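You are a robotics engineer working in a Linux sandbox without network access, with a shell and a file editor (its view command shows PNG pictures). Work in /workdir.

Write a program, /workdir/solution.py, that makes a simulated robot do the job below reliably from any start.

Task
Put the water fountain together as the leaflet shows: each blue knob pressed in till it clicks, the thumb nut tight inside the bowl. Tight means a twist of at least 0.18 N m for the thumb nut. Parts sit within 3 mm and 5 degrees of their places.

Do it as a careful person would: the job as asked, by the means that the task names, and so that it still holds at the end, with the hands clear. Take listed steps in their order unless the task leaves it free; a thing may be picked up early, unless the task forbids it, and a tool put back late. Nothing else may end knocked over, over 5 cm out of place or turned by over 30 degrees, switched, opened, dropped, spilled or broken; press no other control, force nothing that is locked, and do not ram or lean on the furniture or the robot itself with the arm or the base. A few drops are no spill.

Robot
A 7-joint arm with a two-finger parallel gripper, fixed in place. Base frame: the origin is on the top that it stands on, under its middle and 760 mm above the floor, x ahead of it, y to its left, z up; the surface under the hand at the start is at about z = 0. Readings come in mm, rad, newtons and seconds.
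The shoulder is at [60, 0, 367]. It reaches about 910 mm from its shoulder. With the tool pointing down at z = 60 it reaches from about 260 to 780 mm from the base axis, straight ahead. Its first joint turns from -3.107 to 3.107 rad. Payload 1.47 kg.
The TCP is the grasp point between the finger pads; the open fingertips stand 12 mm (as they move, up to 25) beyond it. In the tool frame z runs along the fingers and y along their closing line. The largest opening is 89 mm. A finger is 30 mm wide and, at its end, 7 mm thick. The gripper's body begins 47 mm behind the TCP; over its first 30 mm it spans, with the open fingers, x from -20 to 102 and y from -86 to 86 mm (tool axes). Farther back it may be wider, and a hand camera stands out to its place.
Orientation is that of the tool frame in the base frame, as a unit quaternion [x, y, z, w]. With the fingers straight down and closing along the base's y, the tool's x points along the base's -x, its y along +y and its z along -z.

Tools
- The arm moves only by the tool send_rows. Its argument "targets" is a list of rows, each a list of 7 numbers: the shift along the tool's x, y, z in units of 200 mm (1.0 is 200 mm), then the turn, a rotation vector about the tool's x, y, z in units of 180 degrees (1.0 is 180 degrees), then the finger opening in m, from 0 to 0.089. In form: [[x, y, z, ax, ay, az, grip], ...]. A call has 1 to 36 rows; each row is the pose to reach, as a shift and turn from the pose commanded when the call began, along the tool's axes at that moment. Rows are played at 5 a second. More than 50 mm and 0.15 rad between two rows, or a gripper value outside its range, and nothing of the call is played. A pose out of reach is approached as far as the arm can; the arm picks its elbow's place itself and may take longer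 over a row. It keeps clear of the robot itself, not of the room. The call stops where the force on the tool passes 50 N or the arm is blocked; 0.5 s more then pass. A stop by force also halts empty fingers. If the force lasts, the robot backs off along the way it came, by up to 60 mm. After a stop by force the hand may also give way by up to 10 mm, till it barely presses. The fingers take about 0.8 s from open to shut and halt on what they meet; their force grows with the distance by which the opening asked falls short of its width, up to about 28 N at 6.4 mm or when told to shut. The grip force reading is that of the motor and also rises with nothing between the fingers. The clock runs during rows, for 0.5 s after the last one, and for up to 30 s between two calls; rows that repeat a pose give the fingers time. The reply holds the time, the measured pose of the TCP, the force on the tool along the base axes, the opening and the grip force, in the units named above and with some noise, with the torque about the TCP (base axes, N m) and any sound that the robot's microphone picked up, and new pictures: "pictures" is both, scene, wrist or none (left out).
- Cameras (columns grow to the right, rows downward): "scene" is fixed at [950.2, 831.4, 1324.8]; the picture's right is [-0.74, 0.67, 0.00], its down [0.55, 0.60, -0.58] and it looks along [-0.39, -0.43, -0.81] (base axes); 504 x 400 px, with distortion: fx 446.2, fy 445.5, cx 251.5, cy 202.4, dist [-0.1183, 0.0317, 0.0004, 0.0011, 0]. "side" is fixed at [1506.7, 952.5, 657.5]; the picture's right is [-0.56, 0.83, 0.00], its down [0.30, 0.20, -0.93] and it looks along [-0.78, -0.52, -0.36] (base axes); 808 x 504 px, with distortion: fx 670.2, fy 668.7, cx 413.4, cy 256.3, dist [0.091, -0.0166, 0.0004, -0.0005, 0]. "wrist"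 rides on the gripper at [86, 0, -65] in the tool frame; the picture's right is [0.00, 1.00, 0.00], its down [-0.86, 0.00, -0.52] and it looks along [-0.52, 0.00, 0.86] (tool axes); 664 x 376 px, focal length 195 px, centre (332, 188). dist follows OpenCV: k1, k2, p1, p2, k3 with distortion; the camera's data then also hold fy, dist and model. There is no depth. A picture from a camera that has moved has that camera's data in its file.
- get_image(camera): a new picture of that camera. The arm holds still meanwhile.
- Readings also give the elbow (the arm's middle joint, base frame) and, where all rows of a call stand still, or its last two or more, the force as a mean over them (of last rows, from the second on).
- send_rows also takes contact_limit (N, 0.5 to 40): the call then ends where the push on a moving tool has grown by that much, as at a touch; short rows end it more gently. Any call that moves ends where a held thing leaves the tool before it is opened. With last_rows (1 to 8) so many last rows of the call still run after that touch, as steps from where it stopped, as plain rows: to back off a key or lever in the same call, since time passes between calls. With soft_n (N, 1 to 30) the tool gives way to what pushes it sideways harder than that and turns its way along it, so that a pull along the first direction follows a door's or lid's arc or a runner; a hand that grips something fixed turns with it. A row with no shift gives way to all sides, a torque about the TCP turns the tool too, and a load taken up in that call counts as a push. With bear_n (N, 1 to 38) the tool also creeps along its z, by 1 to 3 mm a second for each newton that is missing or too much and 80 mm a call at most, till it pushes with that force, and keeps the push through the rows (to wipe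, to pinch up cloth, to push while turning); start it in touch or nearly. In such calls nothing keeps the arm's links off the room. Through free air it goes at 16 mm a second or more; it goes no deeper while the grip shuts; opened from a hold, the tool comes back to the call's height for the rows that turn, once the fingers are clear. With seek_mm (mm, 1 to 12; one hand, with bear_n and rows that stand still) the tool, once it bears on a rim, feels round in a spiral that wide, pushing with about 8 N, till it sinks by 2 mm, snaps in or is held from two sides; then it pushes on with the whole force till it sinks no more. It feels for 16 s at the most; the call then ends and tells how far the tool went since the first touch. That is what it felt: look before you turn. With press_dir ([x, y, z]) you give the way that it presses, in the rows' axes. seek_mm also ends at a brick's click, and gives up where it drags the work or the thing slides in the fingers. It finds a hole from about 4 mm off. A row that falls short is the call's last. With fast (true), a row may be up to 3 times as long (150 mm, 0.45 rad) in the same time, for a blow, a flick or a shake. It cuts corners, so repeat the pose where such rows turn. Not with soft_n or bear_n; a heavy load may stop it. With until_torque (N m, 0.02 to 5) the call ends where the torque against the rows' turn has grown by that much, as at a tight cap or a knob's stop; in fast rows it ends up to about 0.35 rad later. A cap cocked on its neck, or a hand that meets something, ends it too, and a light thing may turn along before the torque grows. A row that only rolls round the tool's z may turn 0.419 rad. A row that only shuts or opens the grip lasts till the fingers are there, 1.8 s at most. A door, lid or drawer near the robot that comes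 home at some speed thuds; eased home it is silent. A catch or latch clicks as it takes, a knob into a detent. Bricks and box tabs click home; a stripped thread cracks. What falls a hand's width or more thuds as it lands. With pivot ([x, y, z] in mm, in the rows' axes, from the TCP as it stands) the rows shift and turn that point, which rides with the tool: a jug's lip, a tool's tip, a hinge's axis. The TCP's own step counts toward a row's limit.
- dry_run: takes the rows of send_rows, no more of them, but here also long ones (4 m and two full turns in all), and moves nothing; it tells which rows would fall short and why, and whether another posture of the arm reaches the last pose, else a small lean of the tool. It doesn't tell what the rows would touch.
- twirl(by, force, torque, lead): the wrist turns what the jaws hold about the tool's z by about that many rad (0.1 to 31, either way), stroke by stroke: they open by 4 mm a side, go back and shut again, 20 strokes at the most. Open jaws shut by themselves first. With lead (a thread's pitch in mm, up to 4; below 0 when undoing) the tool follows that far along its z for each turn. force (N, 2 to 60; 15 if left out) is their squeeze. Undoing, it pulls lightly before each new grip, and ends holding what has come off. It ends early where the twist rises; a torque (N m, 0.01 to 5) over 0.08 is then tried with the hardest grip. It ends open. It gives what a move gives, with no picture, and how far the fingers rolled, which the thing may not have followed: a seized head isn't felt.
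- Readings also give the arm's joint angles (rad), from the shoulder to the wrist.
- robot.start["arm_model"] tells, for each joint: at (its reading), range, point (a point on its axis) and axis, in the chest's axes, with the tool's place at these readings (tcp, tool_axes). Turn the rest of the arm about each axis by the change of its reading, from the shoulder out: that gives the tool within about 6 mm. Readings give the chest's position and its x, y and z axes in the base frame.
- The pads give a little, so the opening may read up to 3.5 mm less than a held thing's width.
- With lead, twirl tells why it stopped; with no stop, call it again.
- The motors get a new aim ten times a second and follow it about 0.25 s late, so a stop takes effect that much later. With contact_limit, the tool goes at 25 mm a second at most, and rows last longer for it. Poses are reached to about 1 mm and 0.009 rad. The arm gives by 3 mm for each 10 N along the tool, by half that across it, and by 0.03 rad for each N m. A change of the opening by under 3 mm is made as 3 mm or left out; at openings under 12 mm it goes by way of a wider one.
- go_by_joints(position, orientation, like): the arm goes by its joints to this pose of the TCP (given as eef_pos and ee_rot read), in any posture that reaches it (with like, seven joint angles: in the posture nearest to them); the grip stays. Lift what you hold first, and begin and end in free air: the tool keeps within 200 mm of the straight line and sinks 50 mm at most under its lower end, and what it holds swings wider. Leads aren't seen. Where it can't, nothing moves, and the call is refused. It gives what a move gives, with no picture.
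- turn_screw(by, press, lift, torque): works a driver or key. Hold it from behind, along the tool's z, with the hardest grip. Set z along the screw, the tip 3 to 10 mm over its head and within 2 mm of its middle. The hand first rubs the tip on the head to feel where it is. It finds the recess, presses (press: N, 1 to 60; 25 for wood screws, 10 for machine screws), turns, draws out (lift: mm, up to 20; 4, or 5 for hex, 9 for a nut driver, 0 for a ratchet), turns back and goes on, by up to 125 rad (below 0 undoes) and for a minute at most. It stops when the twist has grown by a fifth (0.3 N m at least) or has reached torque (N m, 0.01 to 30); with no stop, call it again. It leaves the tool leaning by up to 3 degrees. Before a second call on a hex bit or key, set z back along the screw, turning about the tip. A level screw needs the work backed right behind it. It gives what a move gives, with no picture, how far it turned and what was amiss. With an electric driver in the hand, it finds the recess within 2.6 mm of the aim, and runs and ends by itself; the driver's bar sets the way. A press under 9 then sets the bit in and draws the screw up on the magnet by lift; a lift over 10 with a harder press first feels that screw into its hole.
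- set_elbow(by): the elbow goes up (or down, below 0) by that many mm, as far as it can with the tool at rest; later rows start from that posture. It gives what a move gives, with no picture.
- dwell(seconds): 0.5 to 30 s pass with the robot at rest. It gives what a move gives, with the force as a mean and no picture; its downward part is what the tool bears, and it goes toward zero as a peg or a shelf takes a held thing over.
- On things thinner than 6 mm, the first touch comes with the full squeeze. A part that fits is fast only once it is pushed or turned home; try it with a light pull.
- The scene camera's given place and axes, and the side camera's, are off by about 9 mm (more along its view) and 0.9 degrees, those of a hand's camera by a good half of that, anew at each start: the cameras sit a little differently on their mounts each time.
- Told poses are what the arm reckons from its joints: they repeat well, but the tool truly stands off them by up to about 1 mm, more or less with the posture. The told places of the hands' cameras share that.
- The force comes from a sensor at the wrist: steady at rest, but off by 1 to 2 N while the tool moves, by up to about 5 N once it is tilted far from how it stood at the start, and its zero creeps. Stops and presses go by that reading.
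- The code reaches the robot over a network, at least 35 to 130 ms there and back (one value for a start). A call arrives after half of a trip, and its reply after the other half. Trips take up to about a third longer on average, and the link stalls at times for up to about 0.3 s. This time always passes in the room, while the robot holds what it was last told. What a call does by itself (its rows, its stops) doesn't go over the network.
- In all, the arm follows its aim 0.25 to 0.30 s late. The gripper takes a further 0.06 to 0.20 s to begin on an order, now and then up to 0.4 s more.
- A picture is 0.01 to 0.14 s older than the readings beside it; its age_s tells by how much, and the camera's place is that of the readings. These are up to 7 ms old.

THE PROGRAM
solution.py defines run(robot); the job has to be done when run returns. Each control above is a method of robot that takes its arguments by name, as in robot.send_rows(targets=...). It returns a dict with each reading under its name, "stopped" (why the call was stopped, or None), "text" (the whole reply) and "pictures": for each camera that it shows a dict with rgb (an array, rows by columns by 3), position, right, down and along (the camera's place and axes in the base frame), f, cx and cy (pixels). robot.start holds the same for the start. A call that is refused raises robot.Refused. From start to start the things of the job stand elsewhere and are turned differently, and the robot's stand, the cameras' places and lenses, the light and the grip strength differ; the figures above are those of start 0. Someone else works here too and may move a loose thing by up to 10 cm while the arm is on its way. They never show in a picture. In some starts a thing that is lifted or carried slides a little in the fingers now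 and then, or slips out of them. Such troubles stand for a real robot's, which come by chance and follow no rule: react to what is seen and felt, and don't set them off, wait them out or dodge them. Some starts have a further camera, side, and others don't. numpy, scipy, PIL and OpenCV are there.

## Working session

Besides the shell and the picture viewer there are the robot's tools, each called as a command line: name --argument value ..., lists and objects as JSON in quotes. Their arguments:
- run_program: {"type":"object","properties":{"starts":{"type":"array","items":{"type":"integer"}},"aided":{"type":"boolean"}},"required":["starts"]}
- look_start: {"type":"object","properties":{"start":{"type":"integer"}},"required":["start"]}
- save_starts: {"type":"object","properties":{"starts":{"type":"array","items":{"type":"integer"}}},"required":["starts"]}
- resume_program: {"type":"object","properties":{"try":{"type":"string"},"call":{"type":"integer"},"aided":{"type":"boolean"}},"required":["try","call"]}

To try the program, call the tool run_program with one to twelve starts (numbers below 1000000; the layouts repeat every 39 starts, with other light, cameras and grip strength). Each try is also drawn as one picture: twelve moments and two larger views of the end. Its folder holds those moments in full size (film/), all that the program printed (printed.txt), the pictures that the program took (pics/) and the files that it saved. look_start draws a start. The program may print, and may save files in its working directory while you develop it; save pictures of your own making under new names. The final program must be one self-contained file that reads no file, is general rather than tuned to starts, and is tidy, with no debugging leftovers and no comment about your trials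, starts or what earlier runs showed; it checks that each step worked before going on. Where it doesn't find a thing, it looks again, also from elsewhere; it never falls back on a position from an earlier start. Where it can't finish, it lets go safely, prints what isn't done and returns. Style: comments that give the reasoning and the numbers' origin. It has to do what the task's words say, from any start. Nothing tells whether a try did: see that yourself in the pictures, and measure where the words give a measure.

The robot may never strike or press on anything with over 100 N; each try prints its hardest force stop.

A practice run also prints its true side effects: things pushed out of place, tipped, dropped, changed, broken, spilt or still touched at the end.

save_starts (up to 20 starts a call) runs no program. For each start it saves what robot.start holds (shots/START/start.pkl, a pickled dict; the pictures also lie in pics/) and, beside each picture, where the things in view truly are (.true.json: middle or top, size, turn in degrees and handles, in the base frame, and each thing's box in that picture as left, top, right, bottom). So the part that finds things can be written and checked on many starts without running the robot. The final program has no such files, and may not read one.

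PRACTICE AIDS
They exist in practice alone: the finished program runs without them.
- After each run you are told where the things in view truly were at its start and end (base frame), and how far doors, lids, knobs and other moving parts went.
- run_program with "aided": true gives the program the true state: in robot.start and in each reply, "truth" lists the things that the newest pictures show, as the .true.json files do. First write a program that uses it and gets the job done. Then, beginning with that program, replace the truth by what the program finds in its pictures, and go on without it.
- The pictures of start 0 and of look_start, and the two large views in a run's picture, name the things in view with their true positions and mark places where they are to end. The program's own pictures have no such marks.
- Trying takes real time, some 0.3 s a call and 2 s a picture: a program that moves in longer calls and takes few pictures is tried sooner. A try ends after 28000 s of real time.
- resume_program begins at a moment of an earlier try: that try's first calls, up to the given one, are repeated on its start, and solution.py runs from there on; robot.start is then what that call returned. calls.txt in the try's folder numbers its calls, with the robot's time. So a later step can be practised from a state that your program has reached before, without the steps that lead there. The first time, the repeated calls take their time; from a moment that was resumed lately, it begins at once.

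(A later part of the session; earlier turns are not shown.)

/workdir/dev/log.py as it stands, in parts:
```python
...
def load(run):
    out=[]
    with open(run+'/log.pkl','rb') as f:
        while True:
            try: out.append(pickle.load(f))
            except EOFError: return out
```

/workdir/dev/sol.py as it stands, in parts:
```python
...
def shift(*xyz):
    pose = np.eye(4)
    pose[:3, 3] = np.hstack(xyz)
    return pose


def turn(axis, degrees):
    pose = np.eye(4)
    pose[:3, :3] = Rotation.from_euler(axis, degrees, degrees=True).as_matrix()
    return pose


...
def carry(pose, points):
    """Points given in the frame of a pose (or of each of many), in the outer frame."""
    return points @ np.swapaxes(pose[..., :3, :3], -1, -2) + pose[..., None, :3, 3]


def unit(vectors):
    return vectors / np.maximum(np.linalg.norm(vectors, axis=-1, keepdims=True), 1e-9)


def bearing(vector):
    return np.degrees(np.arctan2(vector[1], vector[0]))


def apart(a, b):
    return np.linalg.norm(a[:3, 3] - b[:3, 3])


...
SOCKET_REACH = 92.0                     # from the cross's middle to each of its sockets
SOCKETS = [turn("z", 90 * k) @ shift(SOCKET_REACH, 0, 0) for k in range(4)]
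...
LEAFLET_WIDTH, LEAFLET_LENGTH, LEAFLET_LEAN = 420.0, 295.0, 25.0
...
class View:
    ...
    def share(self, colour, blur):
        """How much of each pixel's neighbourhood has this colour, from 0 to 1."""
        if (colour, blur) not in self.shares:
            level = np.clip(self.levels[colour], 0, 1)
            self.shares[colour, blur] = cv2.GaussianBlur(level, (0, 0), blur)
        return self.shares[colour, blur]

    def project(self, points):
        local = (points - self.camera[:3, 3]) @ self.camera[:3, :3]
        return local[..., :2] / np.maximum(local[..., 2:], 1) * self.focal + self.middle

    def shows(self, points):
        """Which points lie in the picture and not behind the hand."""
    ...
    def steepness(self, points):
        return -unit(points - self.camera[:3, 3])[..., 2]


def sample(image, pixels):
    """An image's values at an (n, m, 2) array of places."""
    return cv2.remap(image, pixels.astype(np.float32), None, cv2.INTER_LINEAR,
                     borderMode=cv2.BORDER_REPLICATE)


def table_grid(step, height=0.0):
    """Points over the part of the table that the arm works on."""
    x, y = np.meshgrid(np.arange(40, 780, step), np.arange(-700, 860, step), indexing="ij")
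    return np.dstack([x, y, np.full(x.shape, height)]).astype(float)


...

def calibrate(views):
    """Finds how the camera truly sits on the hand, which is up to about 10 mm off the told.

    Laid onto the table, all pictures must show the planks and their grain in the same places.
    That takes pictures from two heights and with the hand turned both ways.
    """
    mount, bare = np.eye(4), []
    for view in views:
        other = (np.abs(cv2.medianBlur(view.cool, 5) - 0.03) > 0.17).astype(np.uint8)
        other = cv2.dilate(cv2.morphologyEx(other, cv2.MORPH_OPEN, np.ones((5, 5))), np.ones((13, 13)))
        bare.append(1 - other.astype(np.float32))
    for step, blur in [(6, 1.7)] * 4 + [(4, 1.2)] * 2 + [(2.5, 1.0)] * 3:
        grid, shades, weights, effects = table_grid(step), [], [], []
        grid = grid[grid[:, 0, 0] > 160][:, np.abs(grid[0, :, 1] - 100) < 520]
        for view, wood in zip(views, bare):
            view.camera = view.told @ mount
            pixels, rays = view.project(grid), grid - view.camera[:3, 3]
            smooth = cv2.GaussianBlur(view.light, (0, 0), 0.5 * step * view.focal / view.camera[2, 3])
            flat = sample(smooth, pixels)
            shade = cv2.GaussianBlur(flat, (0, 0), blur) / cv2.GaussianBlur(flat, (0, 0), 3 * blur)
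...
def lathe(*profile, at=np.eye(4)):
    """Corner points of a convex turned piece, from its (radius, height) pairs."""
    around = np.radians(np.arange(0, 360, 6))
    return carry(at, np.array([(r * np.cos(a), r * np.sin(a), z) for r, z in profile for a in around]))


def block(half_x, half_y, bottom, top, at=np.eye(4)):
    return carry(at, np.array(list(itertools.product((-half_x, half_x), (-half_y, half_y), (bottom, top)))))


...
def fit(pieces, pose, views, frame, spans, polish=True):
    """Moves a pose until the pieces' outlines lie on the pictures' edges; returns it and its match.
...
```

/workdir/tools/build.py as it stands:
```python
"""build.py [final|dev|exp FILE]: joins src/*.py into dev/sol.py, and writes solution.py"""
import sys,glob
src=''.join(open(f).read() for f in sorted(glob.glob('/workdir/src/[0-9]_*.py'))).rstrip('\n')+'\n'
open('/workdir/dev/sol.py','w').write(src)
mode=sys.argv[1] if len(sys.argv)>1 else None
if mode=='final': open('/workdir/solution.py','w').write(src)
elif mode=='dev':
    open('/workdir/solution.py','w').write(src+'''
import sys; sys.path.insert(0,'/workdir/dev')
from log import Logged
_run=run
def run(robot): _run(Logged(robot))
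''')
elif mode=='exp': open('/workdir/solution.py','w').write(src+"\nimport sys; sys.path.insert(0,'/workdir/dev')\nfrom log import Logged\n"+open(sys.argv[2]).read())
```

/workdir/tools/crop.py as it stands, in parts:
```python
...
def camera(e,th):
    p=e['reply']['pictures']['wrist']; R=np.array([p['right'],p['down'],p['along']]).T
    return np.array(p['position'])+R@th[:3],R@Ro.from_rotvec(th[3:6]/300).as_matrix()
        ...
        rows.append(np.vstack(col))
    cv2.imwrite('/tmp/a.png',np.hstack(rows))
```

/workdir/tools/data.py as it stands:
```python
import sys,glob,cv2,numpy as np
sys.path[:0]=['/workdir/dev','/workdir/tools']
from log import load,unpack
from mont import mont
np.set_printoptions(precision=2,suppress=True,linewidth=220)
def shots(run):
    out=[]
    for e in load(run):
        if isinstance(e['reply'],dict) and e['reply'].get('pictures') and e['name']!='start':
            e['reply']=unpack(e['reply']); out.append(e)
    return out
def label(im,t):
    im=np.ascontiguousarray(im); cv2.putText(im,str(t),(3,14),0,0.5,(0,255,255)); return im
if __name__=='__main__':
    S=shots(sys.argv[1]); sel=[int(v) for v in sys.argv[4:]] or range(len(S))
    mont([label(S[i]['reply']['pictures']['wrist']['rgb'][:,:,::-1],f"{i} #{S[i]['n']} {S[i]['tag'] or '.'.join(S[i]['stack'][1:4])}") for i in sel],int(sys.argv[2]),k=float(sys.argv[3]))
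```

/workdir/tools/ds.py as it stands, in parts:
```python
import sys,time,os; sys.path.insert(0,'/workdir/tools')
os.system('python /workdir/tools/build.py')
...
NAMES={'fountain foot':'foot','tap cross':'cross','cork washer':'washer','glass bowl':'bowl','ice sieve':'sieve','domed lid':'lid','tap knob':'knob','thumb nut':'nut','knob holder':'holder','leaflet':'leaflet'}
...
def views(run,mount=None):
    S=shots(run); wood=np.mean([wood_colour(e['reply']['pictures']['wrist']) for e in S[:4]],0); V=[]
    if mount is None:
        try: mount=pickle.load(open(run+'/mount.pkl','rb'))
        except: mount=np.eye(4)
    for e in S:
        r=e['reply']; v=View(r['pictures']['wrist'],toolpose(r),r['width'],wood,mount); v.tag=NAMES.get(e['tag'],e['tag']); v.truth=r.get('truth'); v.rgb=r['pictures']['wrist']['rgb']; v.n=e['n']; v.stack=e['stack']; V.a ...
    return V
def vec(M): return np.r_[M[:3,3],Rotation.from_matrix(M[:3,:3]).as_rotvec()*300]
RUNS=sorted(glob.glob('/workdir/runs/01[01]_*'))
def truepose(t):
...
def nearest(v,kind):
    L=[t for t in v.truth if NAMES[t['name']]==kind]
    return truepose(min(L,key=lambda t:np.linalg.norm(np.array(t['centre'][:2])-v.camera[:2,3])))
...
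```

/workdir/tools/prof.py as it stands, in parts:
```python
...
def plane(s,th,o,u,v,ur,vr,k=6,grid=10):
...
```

```bash
cd /workdir; cat > /tmp/t.py <<'E'
import sys; sys.path.insert(0,'/workdir/tools')
from ds import *
import inspect
src=inspect.getsource(calibrate)
def variant(*rep):
    s=src
    for a,b in rep: assert a in s; s=s.replace(a,b)
    g=dict(vars(sol)); exec(s,g); return g['calibrate']
long=variant(("[(6, 1.7)] * 4 + [(4, 1.2)] * 2 + [(2.5, 1.0)] * 3","[(6, 1.7)] * 4 + [(4, 1.2)] * 8 + [(2.5, 1.0)] * 8"))
E={k:[] for k in 'abcde'}
for run in RUNS:
    V=views(run,np.eye(4)); T=lambda *t:[v for v in V if v.tag in t]
    full=long(V); old=pickle.load(open(run+'/mount.pkl','rb')); pickle.dump(full,open(run+'/mount.pkl','wb'))
    E['a'].append(vec(old)-vec(full))
    E['b'].append(vec(long(T('survey','foot')))-vec(full))
    E['c'].append(vec(long(T('survey','table')))-vec(full))
    E['d'].append(vec(long(T('survey','foot','table')))-vec(full))
    E['e'].append(vec(long(T('knob','cross','lid','sieve','nut','washer','bowl','table')))-vec(full))
for k in E: print(k,np.mean(E[k],0),np.std(E[k],0),np.abs(E[k]).max(0))
E
python /tmp/t.py
```

```text
a [-0.01 -0.    0.   -0.02  0.02  0.  ] [0.05 0.11 0.06 0.06 0.03 0.04] [0.08 0.26 0.11 0.17 0.08 0.12]
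b [-0.06 -0.06  0.4  -0.03  0.07  0.  ] [0.18 0.25 0.73 0.23 0.16 0.05] [0.34 0.53 2.   0.59 0.35 0.12]
c [ 0.02  0.25  0.78  0.7   0.02 -0.02] [0.12 0.31 0.87 0.73 0.23 0.07] [0.22 0.77 2.09 1.92 0.57 0.2 ]
d [ 0.02 -0.    0.02  0.02  0.03 -0.01] [0.1  0.17 0.09 0.09 0.05 0.08] [0.24 0.47 0.16 0.23 0.1  0.23]
e [ 0.06  0.03 -0.08  0.03 -0.02 -0.05] [0.35 0.19 0.17 0.26 0.32 0.11] [1.01 0.37 0.57 0.58 0.96 0.24]
```

```bash
cd /workdir; cat > /tmp/t.py <<'E'
import sys; sys.path.insert(0,'/workdir/tools')
from ds import *
# visual-hull style sections: mean colour share over many views, in the part's frame
acc={}
def add(key,v,pose,us,zs,colour,w):
    X=carry(pose,np.stack(np.broadcast_arrays(us[None],0*us[None],zs[:,None]),-1).reshape(-1,3)).reshape(len(zs),len(us),3)
    m=v.shows(X)*w; a=acc.setdefault(key,[0,1e-6]); a[0]=a[0]+m*sample(v.share(colour,.3),v.project(X)); a[1]=a[1]+m
for run in RUNS:
    for v in views(run):
        for kind,colour,R,H in(('cross','grey',110,50),('lid','grey',75,75),('lid','blue',75,75),('sieve','grey',75,45),('bowl','grey',75,85),('bowl','blue',75,85),('foot','grey',80,170),('foot','brass',80,170)):
            try: T=nearest(v,kind)
            except ValueError: continue
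            d=v.camera[:3,3]-T[:3,3]-[0,0,H*.6]; st=d[2]/np.linalg.norm(d)
            if np.linalg.norm(d)>330 or st>.8: continue
            us=np.arange(-R,R,.2); zs=np.arange(H,-5,-.2)
            if kind=='cross':
                for k in range(4):
                    P=T@turn('z',90*k)
                    add((kind,colour),v,P,us,zs,colour,abs(P[:3,1]@unit(d))**4)
            else: add((kind,colour),v,shift(T[:3,3])@turn('z',bearing(d)+90),us,zs,colour,(1-st*st)**3)
ims={}
for k,(a,b) in acc.items():
    im=np.dstack([np.clip(a/b*300,0,255).astype(np.uint8)]*3); H=im.shape[0]/5-5; R=im.shape[1]/10
    for x in range(-110,111,10):
        for z in range(0,171,10): cv2.circle(im,(int((x+R)*5),int((H-z)*5)),2 if x%50==0 and z%50==0 else 1,(0,0,255),-1)
    ims[k]=im
c=np.zeros((900,1900,3),np.uint8)
def put(k,x,y,x0=0): i=ims[k][:,x0:]; c[y:y+i.shape[0],x:x+i.shape[1]]=i
put(('cross','grey'),0,0); put(('sieve','grey'),1120,0); put(('lid','grey'),0,300,300); put(('lid','blue'),460,300,300); put(('bowl','grey'),920,300,300);put(('bowl','blue'),1380,300,300)
cv2.imwrite('/tmp/a.png',c[:760])
E
python /tmp/t.py
```

```text
(no output)
```

View /tmp/a.png

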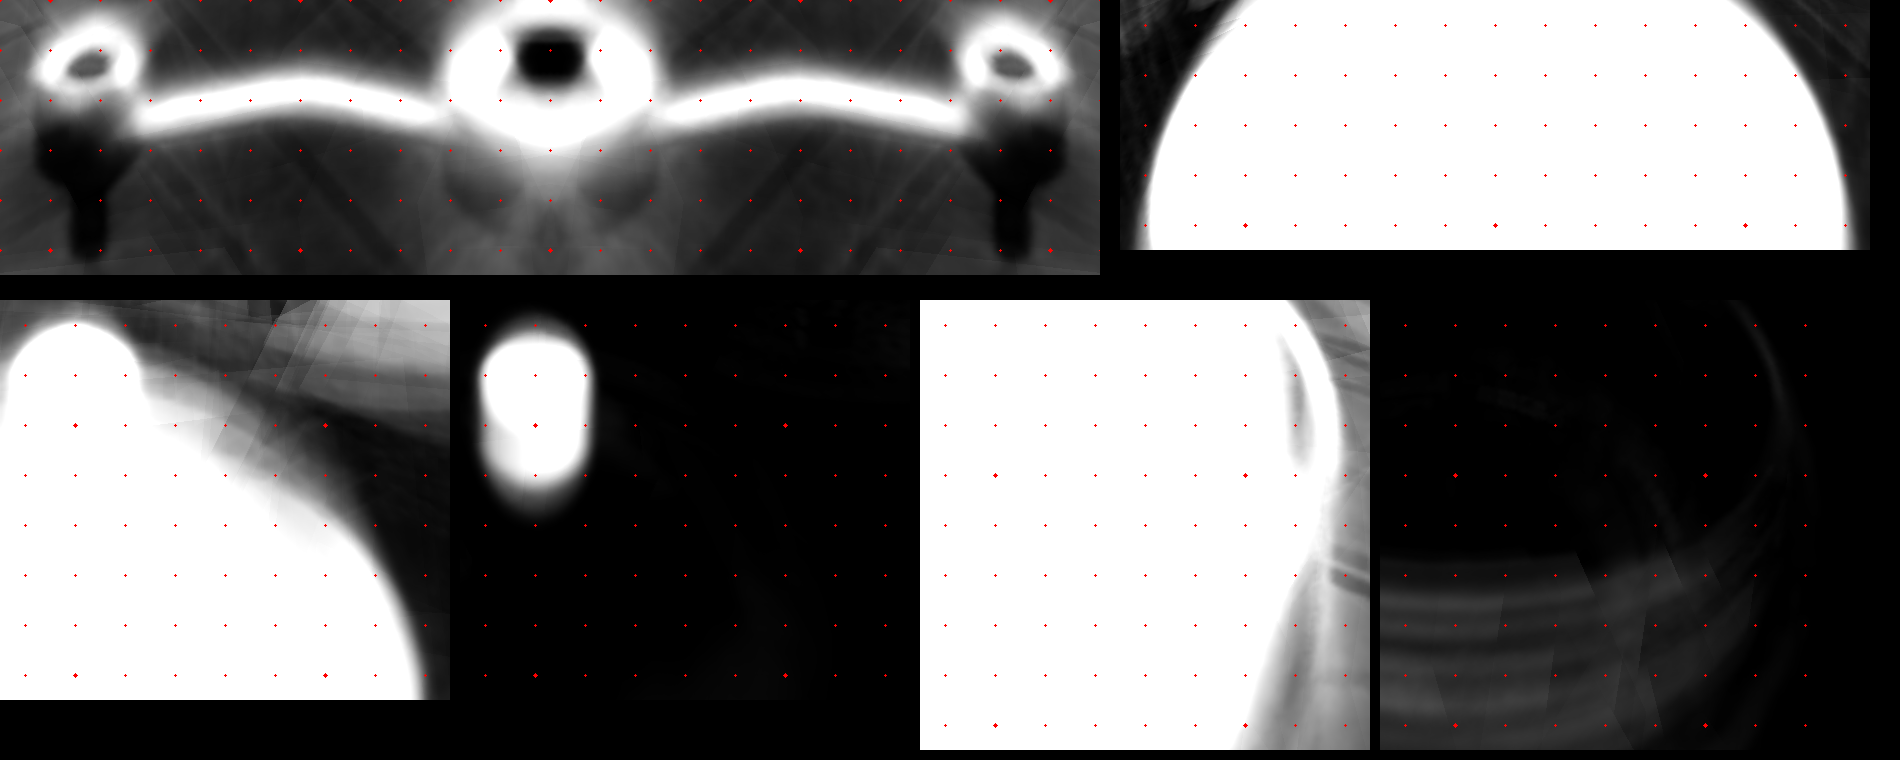

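```bash
cd /workdir; cat > src/4_find.py <<'E'

# ----------------------------------------------------------------------- what parts look like

def rod(start, end, radius):
    """Corner points of a round bar in the x-z plane."""
    return np.vstack([lathe((radius, 0), at=shift(x, 0, z) @ turn("y", 90))[::6] for x, z in (start, end)])


# Convex pieces and their colours, measured from close pictures. A piece with no colour only
# hides what is behind it. The sides of steel parts mirror the wood, so only their tops count.
SPIGOT = [("brass", block(6.8, 6.8, 114.5, 136)), ("brass", lathe((4, 136), (4, 159), (3, 160)))]
LOOKS = {
    "foot": [("grey", lathe((72, 0), (72, 17), (69, 20))), ("", lathe((18, 110), (18, 114.5))),
             ("", lathe((14, 30), (14, 110)))] + SPIGOT,
    "cross": [("grey", lathe((20, 32), (20, 36.5), (18.5, 38)))] + [
        ("grey", carry(socket @ shift(-SOCKET_REACH, 0, 0), piece)) for socket in SOCKETS for piece in (
            rod((20, 26.5), (50, 31.5), 3.7), rod((50, 31.5), (82, 26.5), 3.7),
            lathe((10.3, 36), (9.5, 38), at=shift(SOCKET_REACH, 0, 0)))],
    "knob": [("blue", lathe((9.5, 16), (11.3, 18.5), (11.3, 31), (8.5, 34))),
             ("brass", lathe((7.5, 12), (7.5, 16))), ("brass", lathe((3.5, 0), (4.5, 1), (4.5, 12)))],
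    "washer": [("cork", lathe((21, 0), (21, 8))), ("dark", lathe((4.8, 8)))],
    "bowl": [("grey", lathe((36, 0), (54, 18), (62, 42), (64, 62), (64, 75)))],
    "nut": [("brass", lathe((17, 0), (17, 4))), ("brass", lathe((9.5, 4), (9.5, 29))),
            ("brass", lathe((12, 29), (14.5, 31.5), (14.5, 47), (12.5, 49)))],
    "sieve": [("grey", lathe((66, 16), (66, 18)))],
    "lid": [("grey", lathe((66, 6), (60, 18), (48, 30), (30, 40), (12, 44))),
            ("blue", lathe((9, 45), (11.5, 50), (11.5, 59), (9, 63), (4, 65)))],
    "holder": [("", block(105, 22, 0, 20))] + [
        ("dark", block(5.2, 5.2, 20, 20.1, shift(x, 0, 0))) for x in (-82.5, -27.5, 27.5, 82.5)],
    "leaflet": [("grey", block(LEAFLET_WIDTH / 2, 1, 0, LEAFLET_LENGTH, turn("x", -LEAFLET_LEAN)))],
}

# The round patch by which each part is first noticed: its colour, height in the part and radius.
MARKS = {"foot": ("grey", 18, 72), "cross": ("grey", 37, 20), "knob": ("blue", 25, 11),
         "washer": ("cork", 7, 21), "bowl": ("grey", 70, 64), "nut": ("brass", 25, 17),
         "sieve": ("grey", 17, 66), "lid": ("blue", 56, 11)}


def lying(kind, height, slope=0.0):
    """A part on its side, with its mark over the origin and its top towards +x."""
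    return shift(0, 0, height) @ turn("y", 90 + slope) @ shift(0, 0, -MARKS[kind][1])


# The ways in which a part can rest on the table, and the turn after which each looks the same.
RESTS = {kind: [(np.eye(4), 0)] for kind in MARKS}
RESTS["cross"] = [(np.eye(4), 90)]
RESTS["knob"] = [(lying("knob", 11.3), 360), (shift(0, 0, 8), 0)]     # or upright in the holder
RESTS["nut"] = [(lying("nut", 15.5, 3), 360), (np.eye(4), 0)]


def mark_of(kind, pose):
    return (pose @ shift(0, 0, MARKS[kind][1] if kind in MARKS else 0))[:3, 3]


def plan_view(views, colour, height, step):
    """The share of a colour at each place of a level, the steepest view counting the most."""
    grid = table_grid(step, height)
    total, weights = 0, 1e-3
    for view in views:
        weight = view.shows(grid) * np.maximum(view.steepness(grid), 0) ** 4
        total = total + weight * sample(view.share(colour, 0.7), view.project(grid))
        weights = weights + weight
    return (total / weights).astype(np.float32)


def peaks(scores, step, spacing, count):
    """The best places of a map made on table_grid, at least spacing apart."""
    grid, scores, found = table_grid(step)[..., :2], scores.copy(), []
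    for _ in range(count):
        best = np.unravel_index(scores.argmax(), scores.shape)
        if scores[best] < 0.15:
            break
        found.append(grid[best])
        scores[np.linalg.norm(grid - grid[best], axis=2) < spacing] = 0
    return found


def patch_scores(plan, inner, outer):
    """How much more of a colour lies within one mask than within another, at each place."""
    return cv2.filter2D(plan, -1, inner / inner.sum() - outer / outer.sum())


def best_rest(kind, place, views):
    """The pose and match of a part whose mark is within 8 mm of the place, however it rests."""
    tries = []
    for rest, period in RESTS[kind]:
        for yaw in np.arange(0, period or 1, 22.5):
            pose = shift(place, 0) @ turn("z", yaw) @ rest
            spans = (8, 8, 0, 0, 0, 14 if period else 0)
            tries.append(fit(LOOKS[kind], pose, views, shift(place, 0), spans, polish=False) + (period,))
    pose, _, period = max(tries, key=lambda found: found[1])
    return fit(LOOKS[kind], pose, views, shift(mark_of(kind, pose)), (3, 3, 0, 0, 0, 6 if period else 0))


def steepest(views, place, count=3):
    point = np.array([place])
    seeing = [view for view in views if view.shows(point)[0]]
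    return sorted(seeing, key=lambda view: np.linalg.norm(view.camera[:3, 3] - place))[:count]


def search(kind, views, count):
    """Likely poses of a kind of part on the table with their matches, the best first."""
    colour, _, radius = MARKS[kind]
    height, step = mark_of(kind, RESTS[kind][0][0])[2], 3
    across = np.hypot(*np.mgrid[-30:31, -30:31]) * step
    scores = patch_scores(plan_view(views, colour, height, step), across <= radius,
                          (across > radius + 3) & (across < radius + 14))
    found = [best_rest(kind, place, steepest(views, np.append(place, height)))
             for place in peaks(scores, step, max(radius, 20), count)]
    return sorted(found, key=lambda one: -one[1])


def search_long(kind, views):
    """The pose and match of the holder, by its row of holes, or of the leaflet, by its lower edge."""
    step = 3 if kind == "holder" else 8
    plan = plan_view(views, *(("dark", 20) if kind == "holder" else ("grey", 0)), step)
    x, y = np.mgrid[-36:37, -36:37] * step
    tries = []
    for yaw in range(0, 180 if kind == "holder" else 360, 3):
        along, back = np.moveaxis(np.dstack([x, y]) @ turn("z", yaw)[:2, :2], 2, 0)
        if kind == "holder":
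            inner = (np.abs(np.abs(np.abs(along) - 55) - 27.5) < 5) & (np.abs(back) < 5)
            outer = (np.abs(along) < 100) & (np.abs(back) < 5) & ~inner
        else:
            inner = (np.abs(along) < LEAFLET_WIDTH / 2) & (back > 0) & (back < 40)
            outer = (np.abs(along) < LEAFLET_WIDTH / 2 + 30) & (back > -30) & (back < 30) & ~inner
        scores = patch_scores(plan, inner, outer)
        tries += [(scores.max(), yaw, place) for place in peaks(scores, step, 0, 1)]
    found = [(None, 0.0)]
    for _, yaw, place in sorted(tries, key=lambda one: -one[0])[:4]:
        frame = shift(place, 0) @ turn("z", yaw)
        found.append(fit(LOOKS[kind], frame, views, frame, (2 * step, 2 * step, 0, 0, 0, 3)))
    return max(found, key=lambda one: one[1])

E
cat > /tmp/t.py <<'E'
import sys; sys.path.insert(0,'/workdir/tools')
from ds import *
for run in RUNS:
    V=views(run)[:4]; t=time.time(); out=[]
    T=[(NAMES[t['name']],truepose(t)) for v in V for t in v.truth]
    def err(kind,p):
        L=[(np.linalg.norm(mark_of(kind,p)-mark_of(kind,q)),q) for k,q in T if k==kind]; d,q=min(L,key=lambda x:x[0])
        a=np.degrees(np.arccos(np.clip(p[:3,2]@q[:3,2],-1,1)))
        if kind in('cross','holder','leaflet'): a=(bearing(p[:3,0])-bearing(q[:3,0])+45)%90-45
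        return 'x' if d>25 else '%.0f'%d+('/%.0f'%a if abs(a)>1 else '')
    for kind,n in(('foot',5),('lid',5),('sieve',5),('bowl',5),('cross',4),('washer',3),('nut',2),('knob',6)):
        F=search(kind,V,n); out.append(kind+' '+' '.join('%.2f:%s'%(s,err(kind,p)) for p,s in F[:6 if kind=='knob' else 2]))
    for kind in('holder','leaflet'):
        p,s=search_long(kind,V); out.append(kind+' %.2f:%s'%(s,err(kind,p)))
    print(run[-2:],'|'.join(out),round(time.time()-t))
E
python /tmp/t.py
```

```text
44 foot 0.53:2 0.13:x|lid 0.62:1 0.12:x|sieve 0.78:0 0.53:x|bowl 0.59:0 0.27:x|cross 0.56:1 0.08:x|washer 0.75:1 0.17:x|nut 0.45:1/2 0.44:1/1|knob 0.49:2/2 0.48:1/2 0.42:3/4 0.29:2 0.17:x 0.10:x|holder 0.58:2|leaflet 0.55:3 5
47 foot 0.60:1 0.15:x|lid 0.56:1 0.07:x|sieve 0.71:0 0.50:x|bowl 0.38:0 0.28:x|cross 0.47:1 0.09:x|washer 0.71:0 0.20:x|nut 0.53:1 0.52:1/3|knob 0.43:1/4 0.42:1/3 0.40:1/6 0.37:0/1 0.15:x 0.12:x|holder 0.71:0|leaflet 0.47:2 4
66 foot 0.52:1 0.15:x|lid 0.61:1 0.06:x|sieve 0.70:1 0.44:x|bowl 0.52:2 0.27:x|cross 0.56:1 0.07:x|washer 0.74:1 0.16:x|nut 0.57:1 0.57:1|knob 0.39:1 0.39:1/3 0.33:1/6 0.29:1/4 0.16:x 0.13:x|holder 0.70:0|leaflet 0.43:3 4
39 foot 0.56:0 0.16:x|lid 0.62:1 0.04:x|sieve 0.74:1 0.42:x|bowl 0.49:1 0.27:x|cross 0.65:1 0.11:x|washer 0.77:0 0.18:x|nut 0.65:1 0.65:1|knob 0.41:1/12 0.39:2/6 0.37:2/2 0.36:1/2 0.16:x 0.13:x|holder 0.73:x|leaflet 0.42:4 4
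40 foot 0.61:2 0.20:x|lid 0.62:2 0.03:x|sieve 0.75:2 0.58:x|bowl 0.38:4 0.30:x|cross 0.53:3 0.08:x|washer 0.78:1 0.24:25|nut 0.68:1/1 0.68:1/3|knob 0.38:3/9 0.36:3/5 0.36:3/4 0.34:4/2 0.13:x 0.13:x|holder 0.71:2|leaflet 0.25:x 4
41 foot 0.58:2 0.13:x|lid 0.59:1 0.09:x|sieve 0.77:0 0.43:x|bowl 0.47:2 0.26:x|cross 0.54:2 0.05:x|washer 0.73:1 0.72:1|nut 0.52:1/2 0.38:4/172|knob 0.46:1/2 0.41:1/1 0.40:1/3 0.31:1/3 0.16:x 0.11:x|holder 0.76:1|leaflet 0.42:3 4
42 foot 0.50:1 0.20:x|lid 0.60:2 0.05:x|sieve 0.67:3 0.47:x|bowl 0.56:2 0.29:x|cross 0.49:1 0.09:x|washer 0.71:2 0.68:1|nut 0.63:3 0.52:4/170|knob 0.42:1 0.39:0/7 0.27:3 0.27:1 0.15:x 0.13:x|holder 0.59:2|leaflet 0.25:x 4
43 foot 0.59:1 0.15:x|lid 0.63:1 0.07:x|sieve 0.71:1 0.46:x|bowl 0.47:0 0.25:x|cross 0.65:1 0.09:x|washer 0.79:1 0.19:x|nut 0.64:1 0.64:1|knob 0.51:0/2 0.47:1/2 0.45:1/3 0.34:11/81 0.15:x 0.14:x|holder 0.78:1|leaflet 0.37:5 4
45 foot 0.54:1 0.20:x|lid 0.63:1 0.05:x|sieve 0.73:0 0.49:x|bowl 0.48:2 0.27:x|cross 0.59:1 0.06:x|washer 0.75:1 0.19:x|nut 0.68:1 0.68:1|knob 0.50:1 0.49:1/3 0.47:2/2 0.47:1/1 0.16:x 0.12:x|holder 0.71:1|leaflet 0.16:x 5
46 foot 0.60:2 0.15:x|lid 0.66:2 0.05:x|sieve 0.74:2 0.46:x|bowl 0.39:0 0.25:x|cross 0.62:1 0.08:x|washer 0.46:3 0.19:x|nut 0.64:3 0.47:9/174|knob 0.41:2 0.38:1/8 0.33:3/17 0.25:5/42 0.15:x 0.14:x|holder 0.67:1|leaflet 0.25:x 5
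48 foot 0.49:1 0.16:x|lid 0.53:1 0.07:x|sieve 0.67:0 0.42:x|bowl 0.46:1 0.27:x|cross 0.46:1 0.06:x|washer 0.64:1 0.14:x|nut 0.38:3/5 0.36:3/165|knob 0.37:1/5 0.36:2/1 0.32:1/7 0.26:1/5 0.15:x 0.13:x|holder 0.60:1|leaflet 0.43:2 5
49 foot 0.49:3 0.16:x|lid 0.62:3 0.03:x|sieve 0.65:1 0.44:x|bowl 0.43:4 0.26:x|cross 0.61:4 0.10:x|washer 0.50:3 0.19:x|nut 0.60:4 0.59:4|knob 0.37:4/8 0.37:8/75 0.31:4/9 0.22:2/2 0.15:x 0.15:x|holder 0.64:2|leaflet 0.36:2 4
50 foot 0.56:1 0.15:x|lid 0.65:1 0.05:x|sieve 0.68:1 0.50:x|bowl 0.48:1 0.27:x|cross 0.64:1 0.07:x|washer 0.77:2 0.18:x|nut 0.66:1 0.49:4/174|knob 0.49:0/1 0.43:1/2 0.36:3/15 0.34:0/8 0.16:x 0.14:x|holder 0.73:0|leaflet 0.43:3 4
51 foot 0.50:1 0.16:x|lid 0.60:2 0.05:x|sieve 0.66:2 0.44:x|bowl 0.36:0 0.27:x|cross 0.56:1 0.04:x|washer 0.74:1 0.19:x|nut 0.41:2/1 0.40:1/1|knob 0.44:2/4 0.43:1 0.39:2/6 0.34:1/3 0.15:x 0.12:x|holder 0.65:1|leaflet 0.44:2 4
52 foot 0.55:1 0.16:x|lid 0.63:1 0.08:x|sieve 0.73:1 0.46:x|bowl 0.43:1 0.25:x|cross 0.63:1 0.08:x|washer 0.40:1 0.21:x|nut 0.55:1 0.55:1|knob 0.40:1/4 0.37:1/2 0.33:1/5 0.18:0 0.15:x 0.13:x|holder 0.61:1|leaflet 0.42:2 4
```

```bash
cd /workdir; cat > /tmp/t.py <<'E'
import sys; sys.path.insert(0,'/workdir/tools')
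from ds import *
np.set_printoptions(precision=1)
for run in RUNS:
    V=views(run); out=[]
    def e(kind,v):
        T=nearest(v,kind); p,s=fit(LOOKS[kind],T,[v],shift(T[:3,3]),(6,6,0,0,0,0)); return str((p-T)[:2,3])
    print(run[-2:],'survey foot',*[e('foot',v) for v in V[1:3]],'close foot',*[e('foot',v) for v in V if v.tag=='foot'],'|',*[v.tag+e(v.tag,v) for v in V if v.tag in('sieve','washer','cross')])
E
python /tmp/t.py
```

```text
44 survey foot [-0.4  0.7] [ 0.2 -1.5] close foot [ 0.1 -1.2] [ 0.4 -0.7] [ 0.  -0.4] [ 0.6 -0.9] [-0.5 -0.8] [-1.1 -1.1] | washer[ 0.1 -0.4] cross[-0.3 -0.3] sieve[-0.4 -0.4]
47 survey foot [-0.7 -2.8] [0.1 0. ] close foot [-0.1 -0.7] [0.4 0.1] [0.2 0.1] [0.1 0.5] [-0.4  0.6] | washer[-0.2 -0.1] cross[-0.1 -0.4] sieve[ 0.1 -0.5]
66 survey foot [ 0.6 -0.2] [-0.4  2. ] close foot [ 0.4 -0.3] [ 0.2 -0.2] [0.2 0.3] [-0.   0.4] [-1.1  0.3] [-0.4 -0.6] | washer[0.3 0.6] cross[ 0.2 -0.1] sieve[-0.2  0.5]
39 survey foot [-0.   1.9] [0.2 0.2] close foot [0.7 0.3] [0.8 0.6] [0.3 0.4] [0.6 1. ] [-0.3  0.4] [-0.5  0.1] | washer[0.3 0.3] cross[-0.4 -0.9] sieve[0. 0.]
40 survey foot [-2.5 -3. ] [-1.6  0.9] close foot [-0.7  0.5] [-0.9  0.7] [-1.   0.4] | washer[-0.5  0.3] cross[-1.8 -0.1] sieve[-1.9  0.5]
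41 survey foot [-0.7  0.4] [-0.4 -1.2] close foot [-0.5 -0.9] [-0.3 -0.6] [-0.5 -0.7] [-0.5 -0.3] [-0.7 -0.3] | washer[ 0.1 -0.6] cross[-0.5 -0.9] sieve[-0.1 -0.3]
42 survey foot [-0.7  3.1] [-0.5  0.1] close foot [0.2 0.4] [0.5 1. ] [0.1 1.4] [-0.2  0.8] [-1.8  0.5] | washer[ 0.5 -0.1] cross[-0.1  0.3] sieve[-0.9  1.2]
43 survey foot [ 0.1 -1.5] [-0.1  0.6] close foot [0.4 0. ] [ 0.8 -0. ] [-0.1 -0.1] [0.3 0.1] [ 0.1 -0.6] | washer[0.6 0.5] cross[-0.1 -0.3] sieve[ 0.1 -0.1]
45 survey foot [0.7 1.5] [ 0.4 -1. ] close foot [ 0.9 -0.6] [ 1.1 -0.2] [ 0.7 -0.3] [ 0.8 -0.2] [-0.  -0.6] | washer[ 0.8 -0.8] cross[ 0.9 -0.7] sieve[ 0.8 -0.9]
46 survey foot [2.1 0.4] [ 1.4 -1.6] close foot [1.3 0.8] [2.2 1.1] [1.5 0.8] [1.1 0.7] | washer[1.9 0.5] cross[1.7 0.9] sieve[0.6 1.3]
48 survey foot [ 0.3 -2.7] [ 0.6 -1.1] close foot [ 0.7 -1.9] [ 1.1 -0.9] [ 1.5 -0.8] [ 1.5 -0.6] [ 0.2 -0.2] | washer[ 0.5 -0.1] cross[-0.5 -1.1] sieve[0.7 0.7]
49 survey foot [-0.5 -1.4] [-0.8 -3.1] close foot [-0.4 -1.5] [ 0.1 -1. ] [ 0.4 -0.7] [ 0.1 -0.7] [ 0.4 -0.8] | washer[ 0.1 -0.1] cross[-0.7 -0.1] sieve[-0.7  0.3]
50 survey foot [0.4 0.5] [0.3 3.6] close foot [1.2 0.3] [1.4 0.8] [0.6 0.6] [0.7 1.1] [0.3 0.1] [ 0.4 -0.8] | washer[0.5 0.3] cross[-0.4 -0.3] sieve[ 0.4 -0.2]
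51 survey foot [1.3 1. ] [ 0.5 -0.7] close foot [ 1.1 -0.6] [ 1.6 -0.1] [1.5 0.2] [1.5 0.6] [0.1 0.4] | washer[0.7 0.4] cross[-0.   0.2] sieve[0.1 1.2]
52 survey foot [ 0.2 -0.9] [0.6 0.4] close foot [0.6 0. ] [ 0.7 -0.2] [0.5 0.1] [0.7 0.6] [0.1 0.2] | washer[0.3 0.3] cross[-0.2 -0.3] sieve[0.2 0.8]
```

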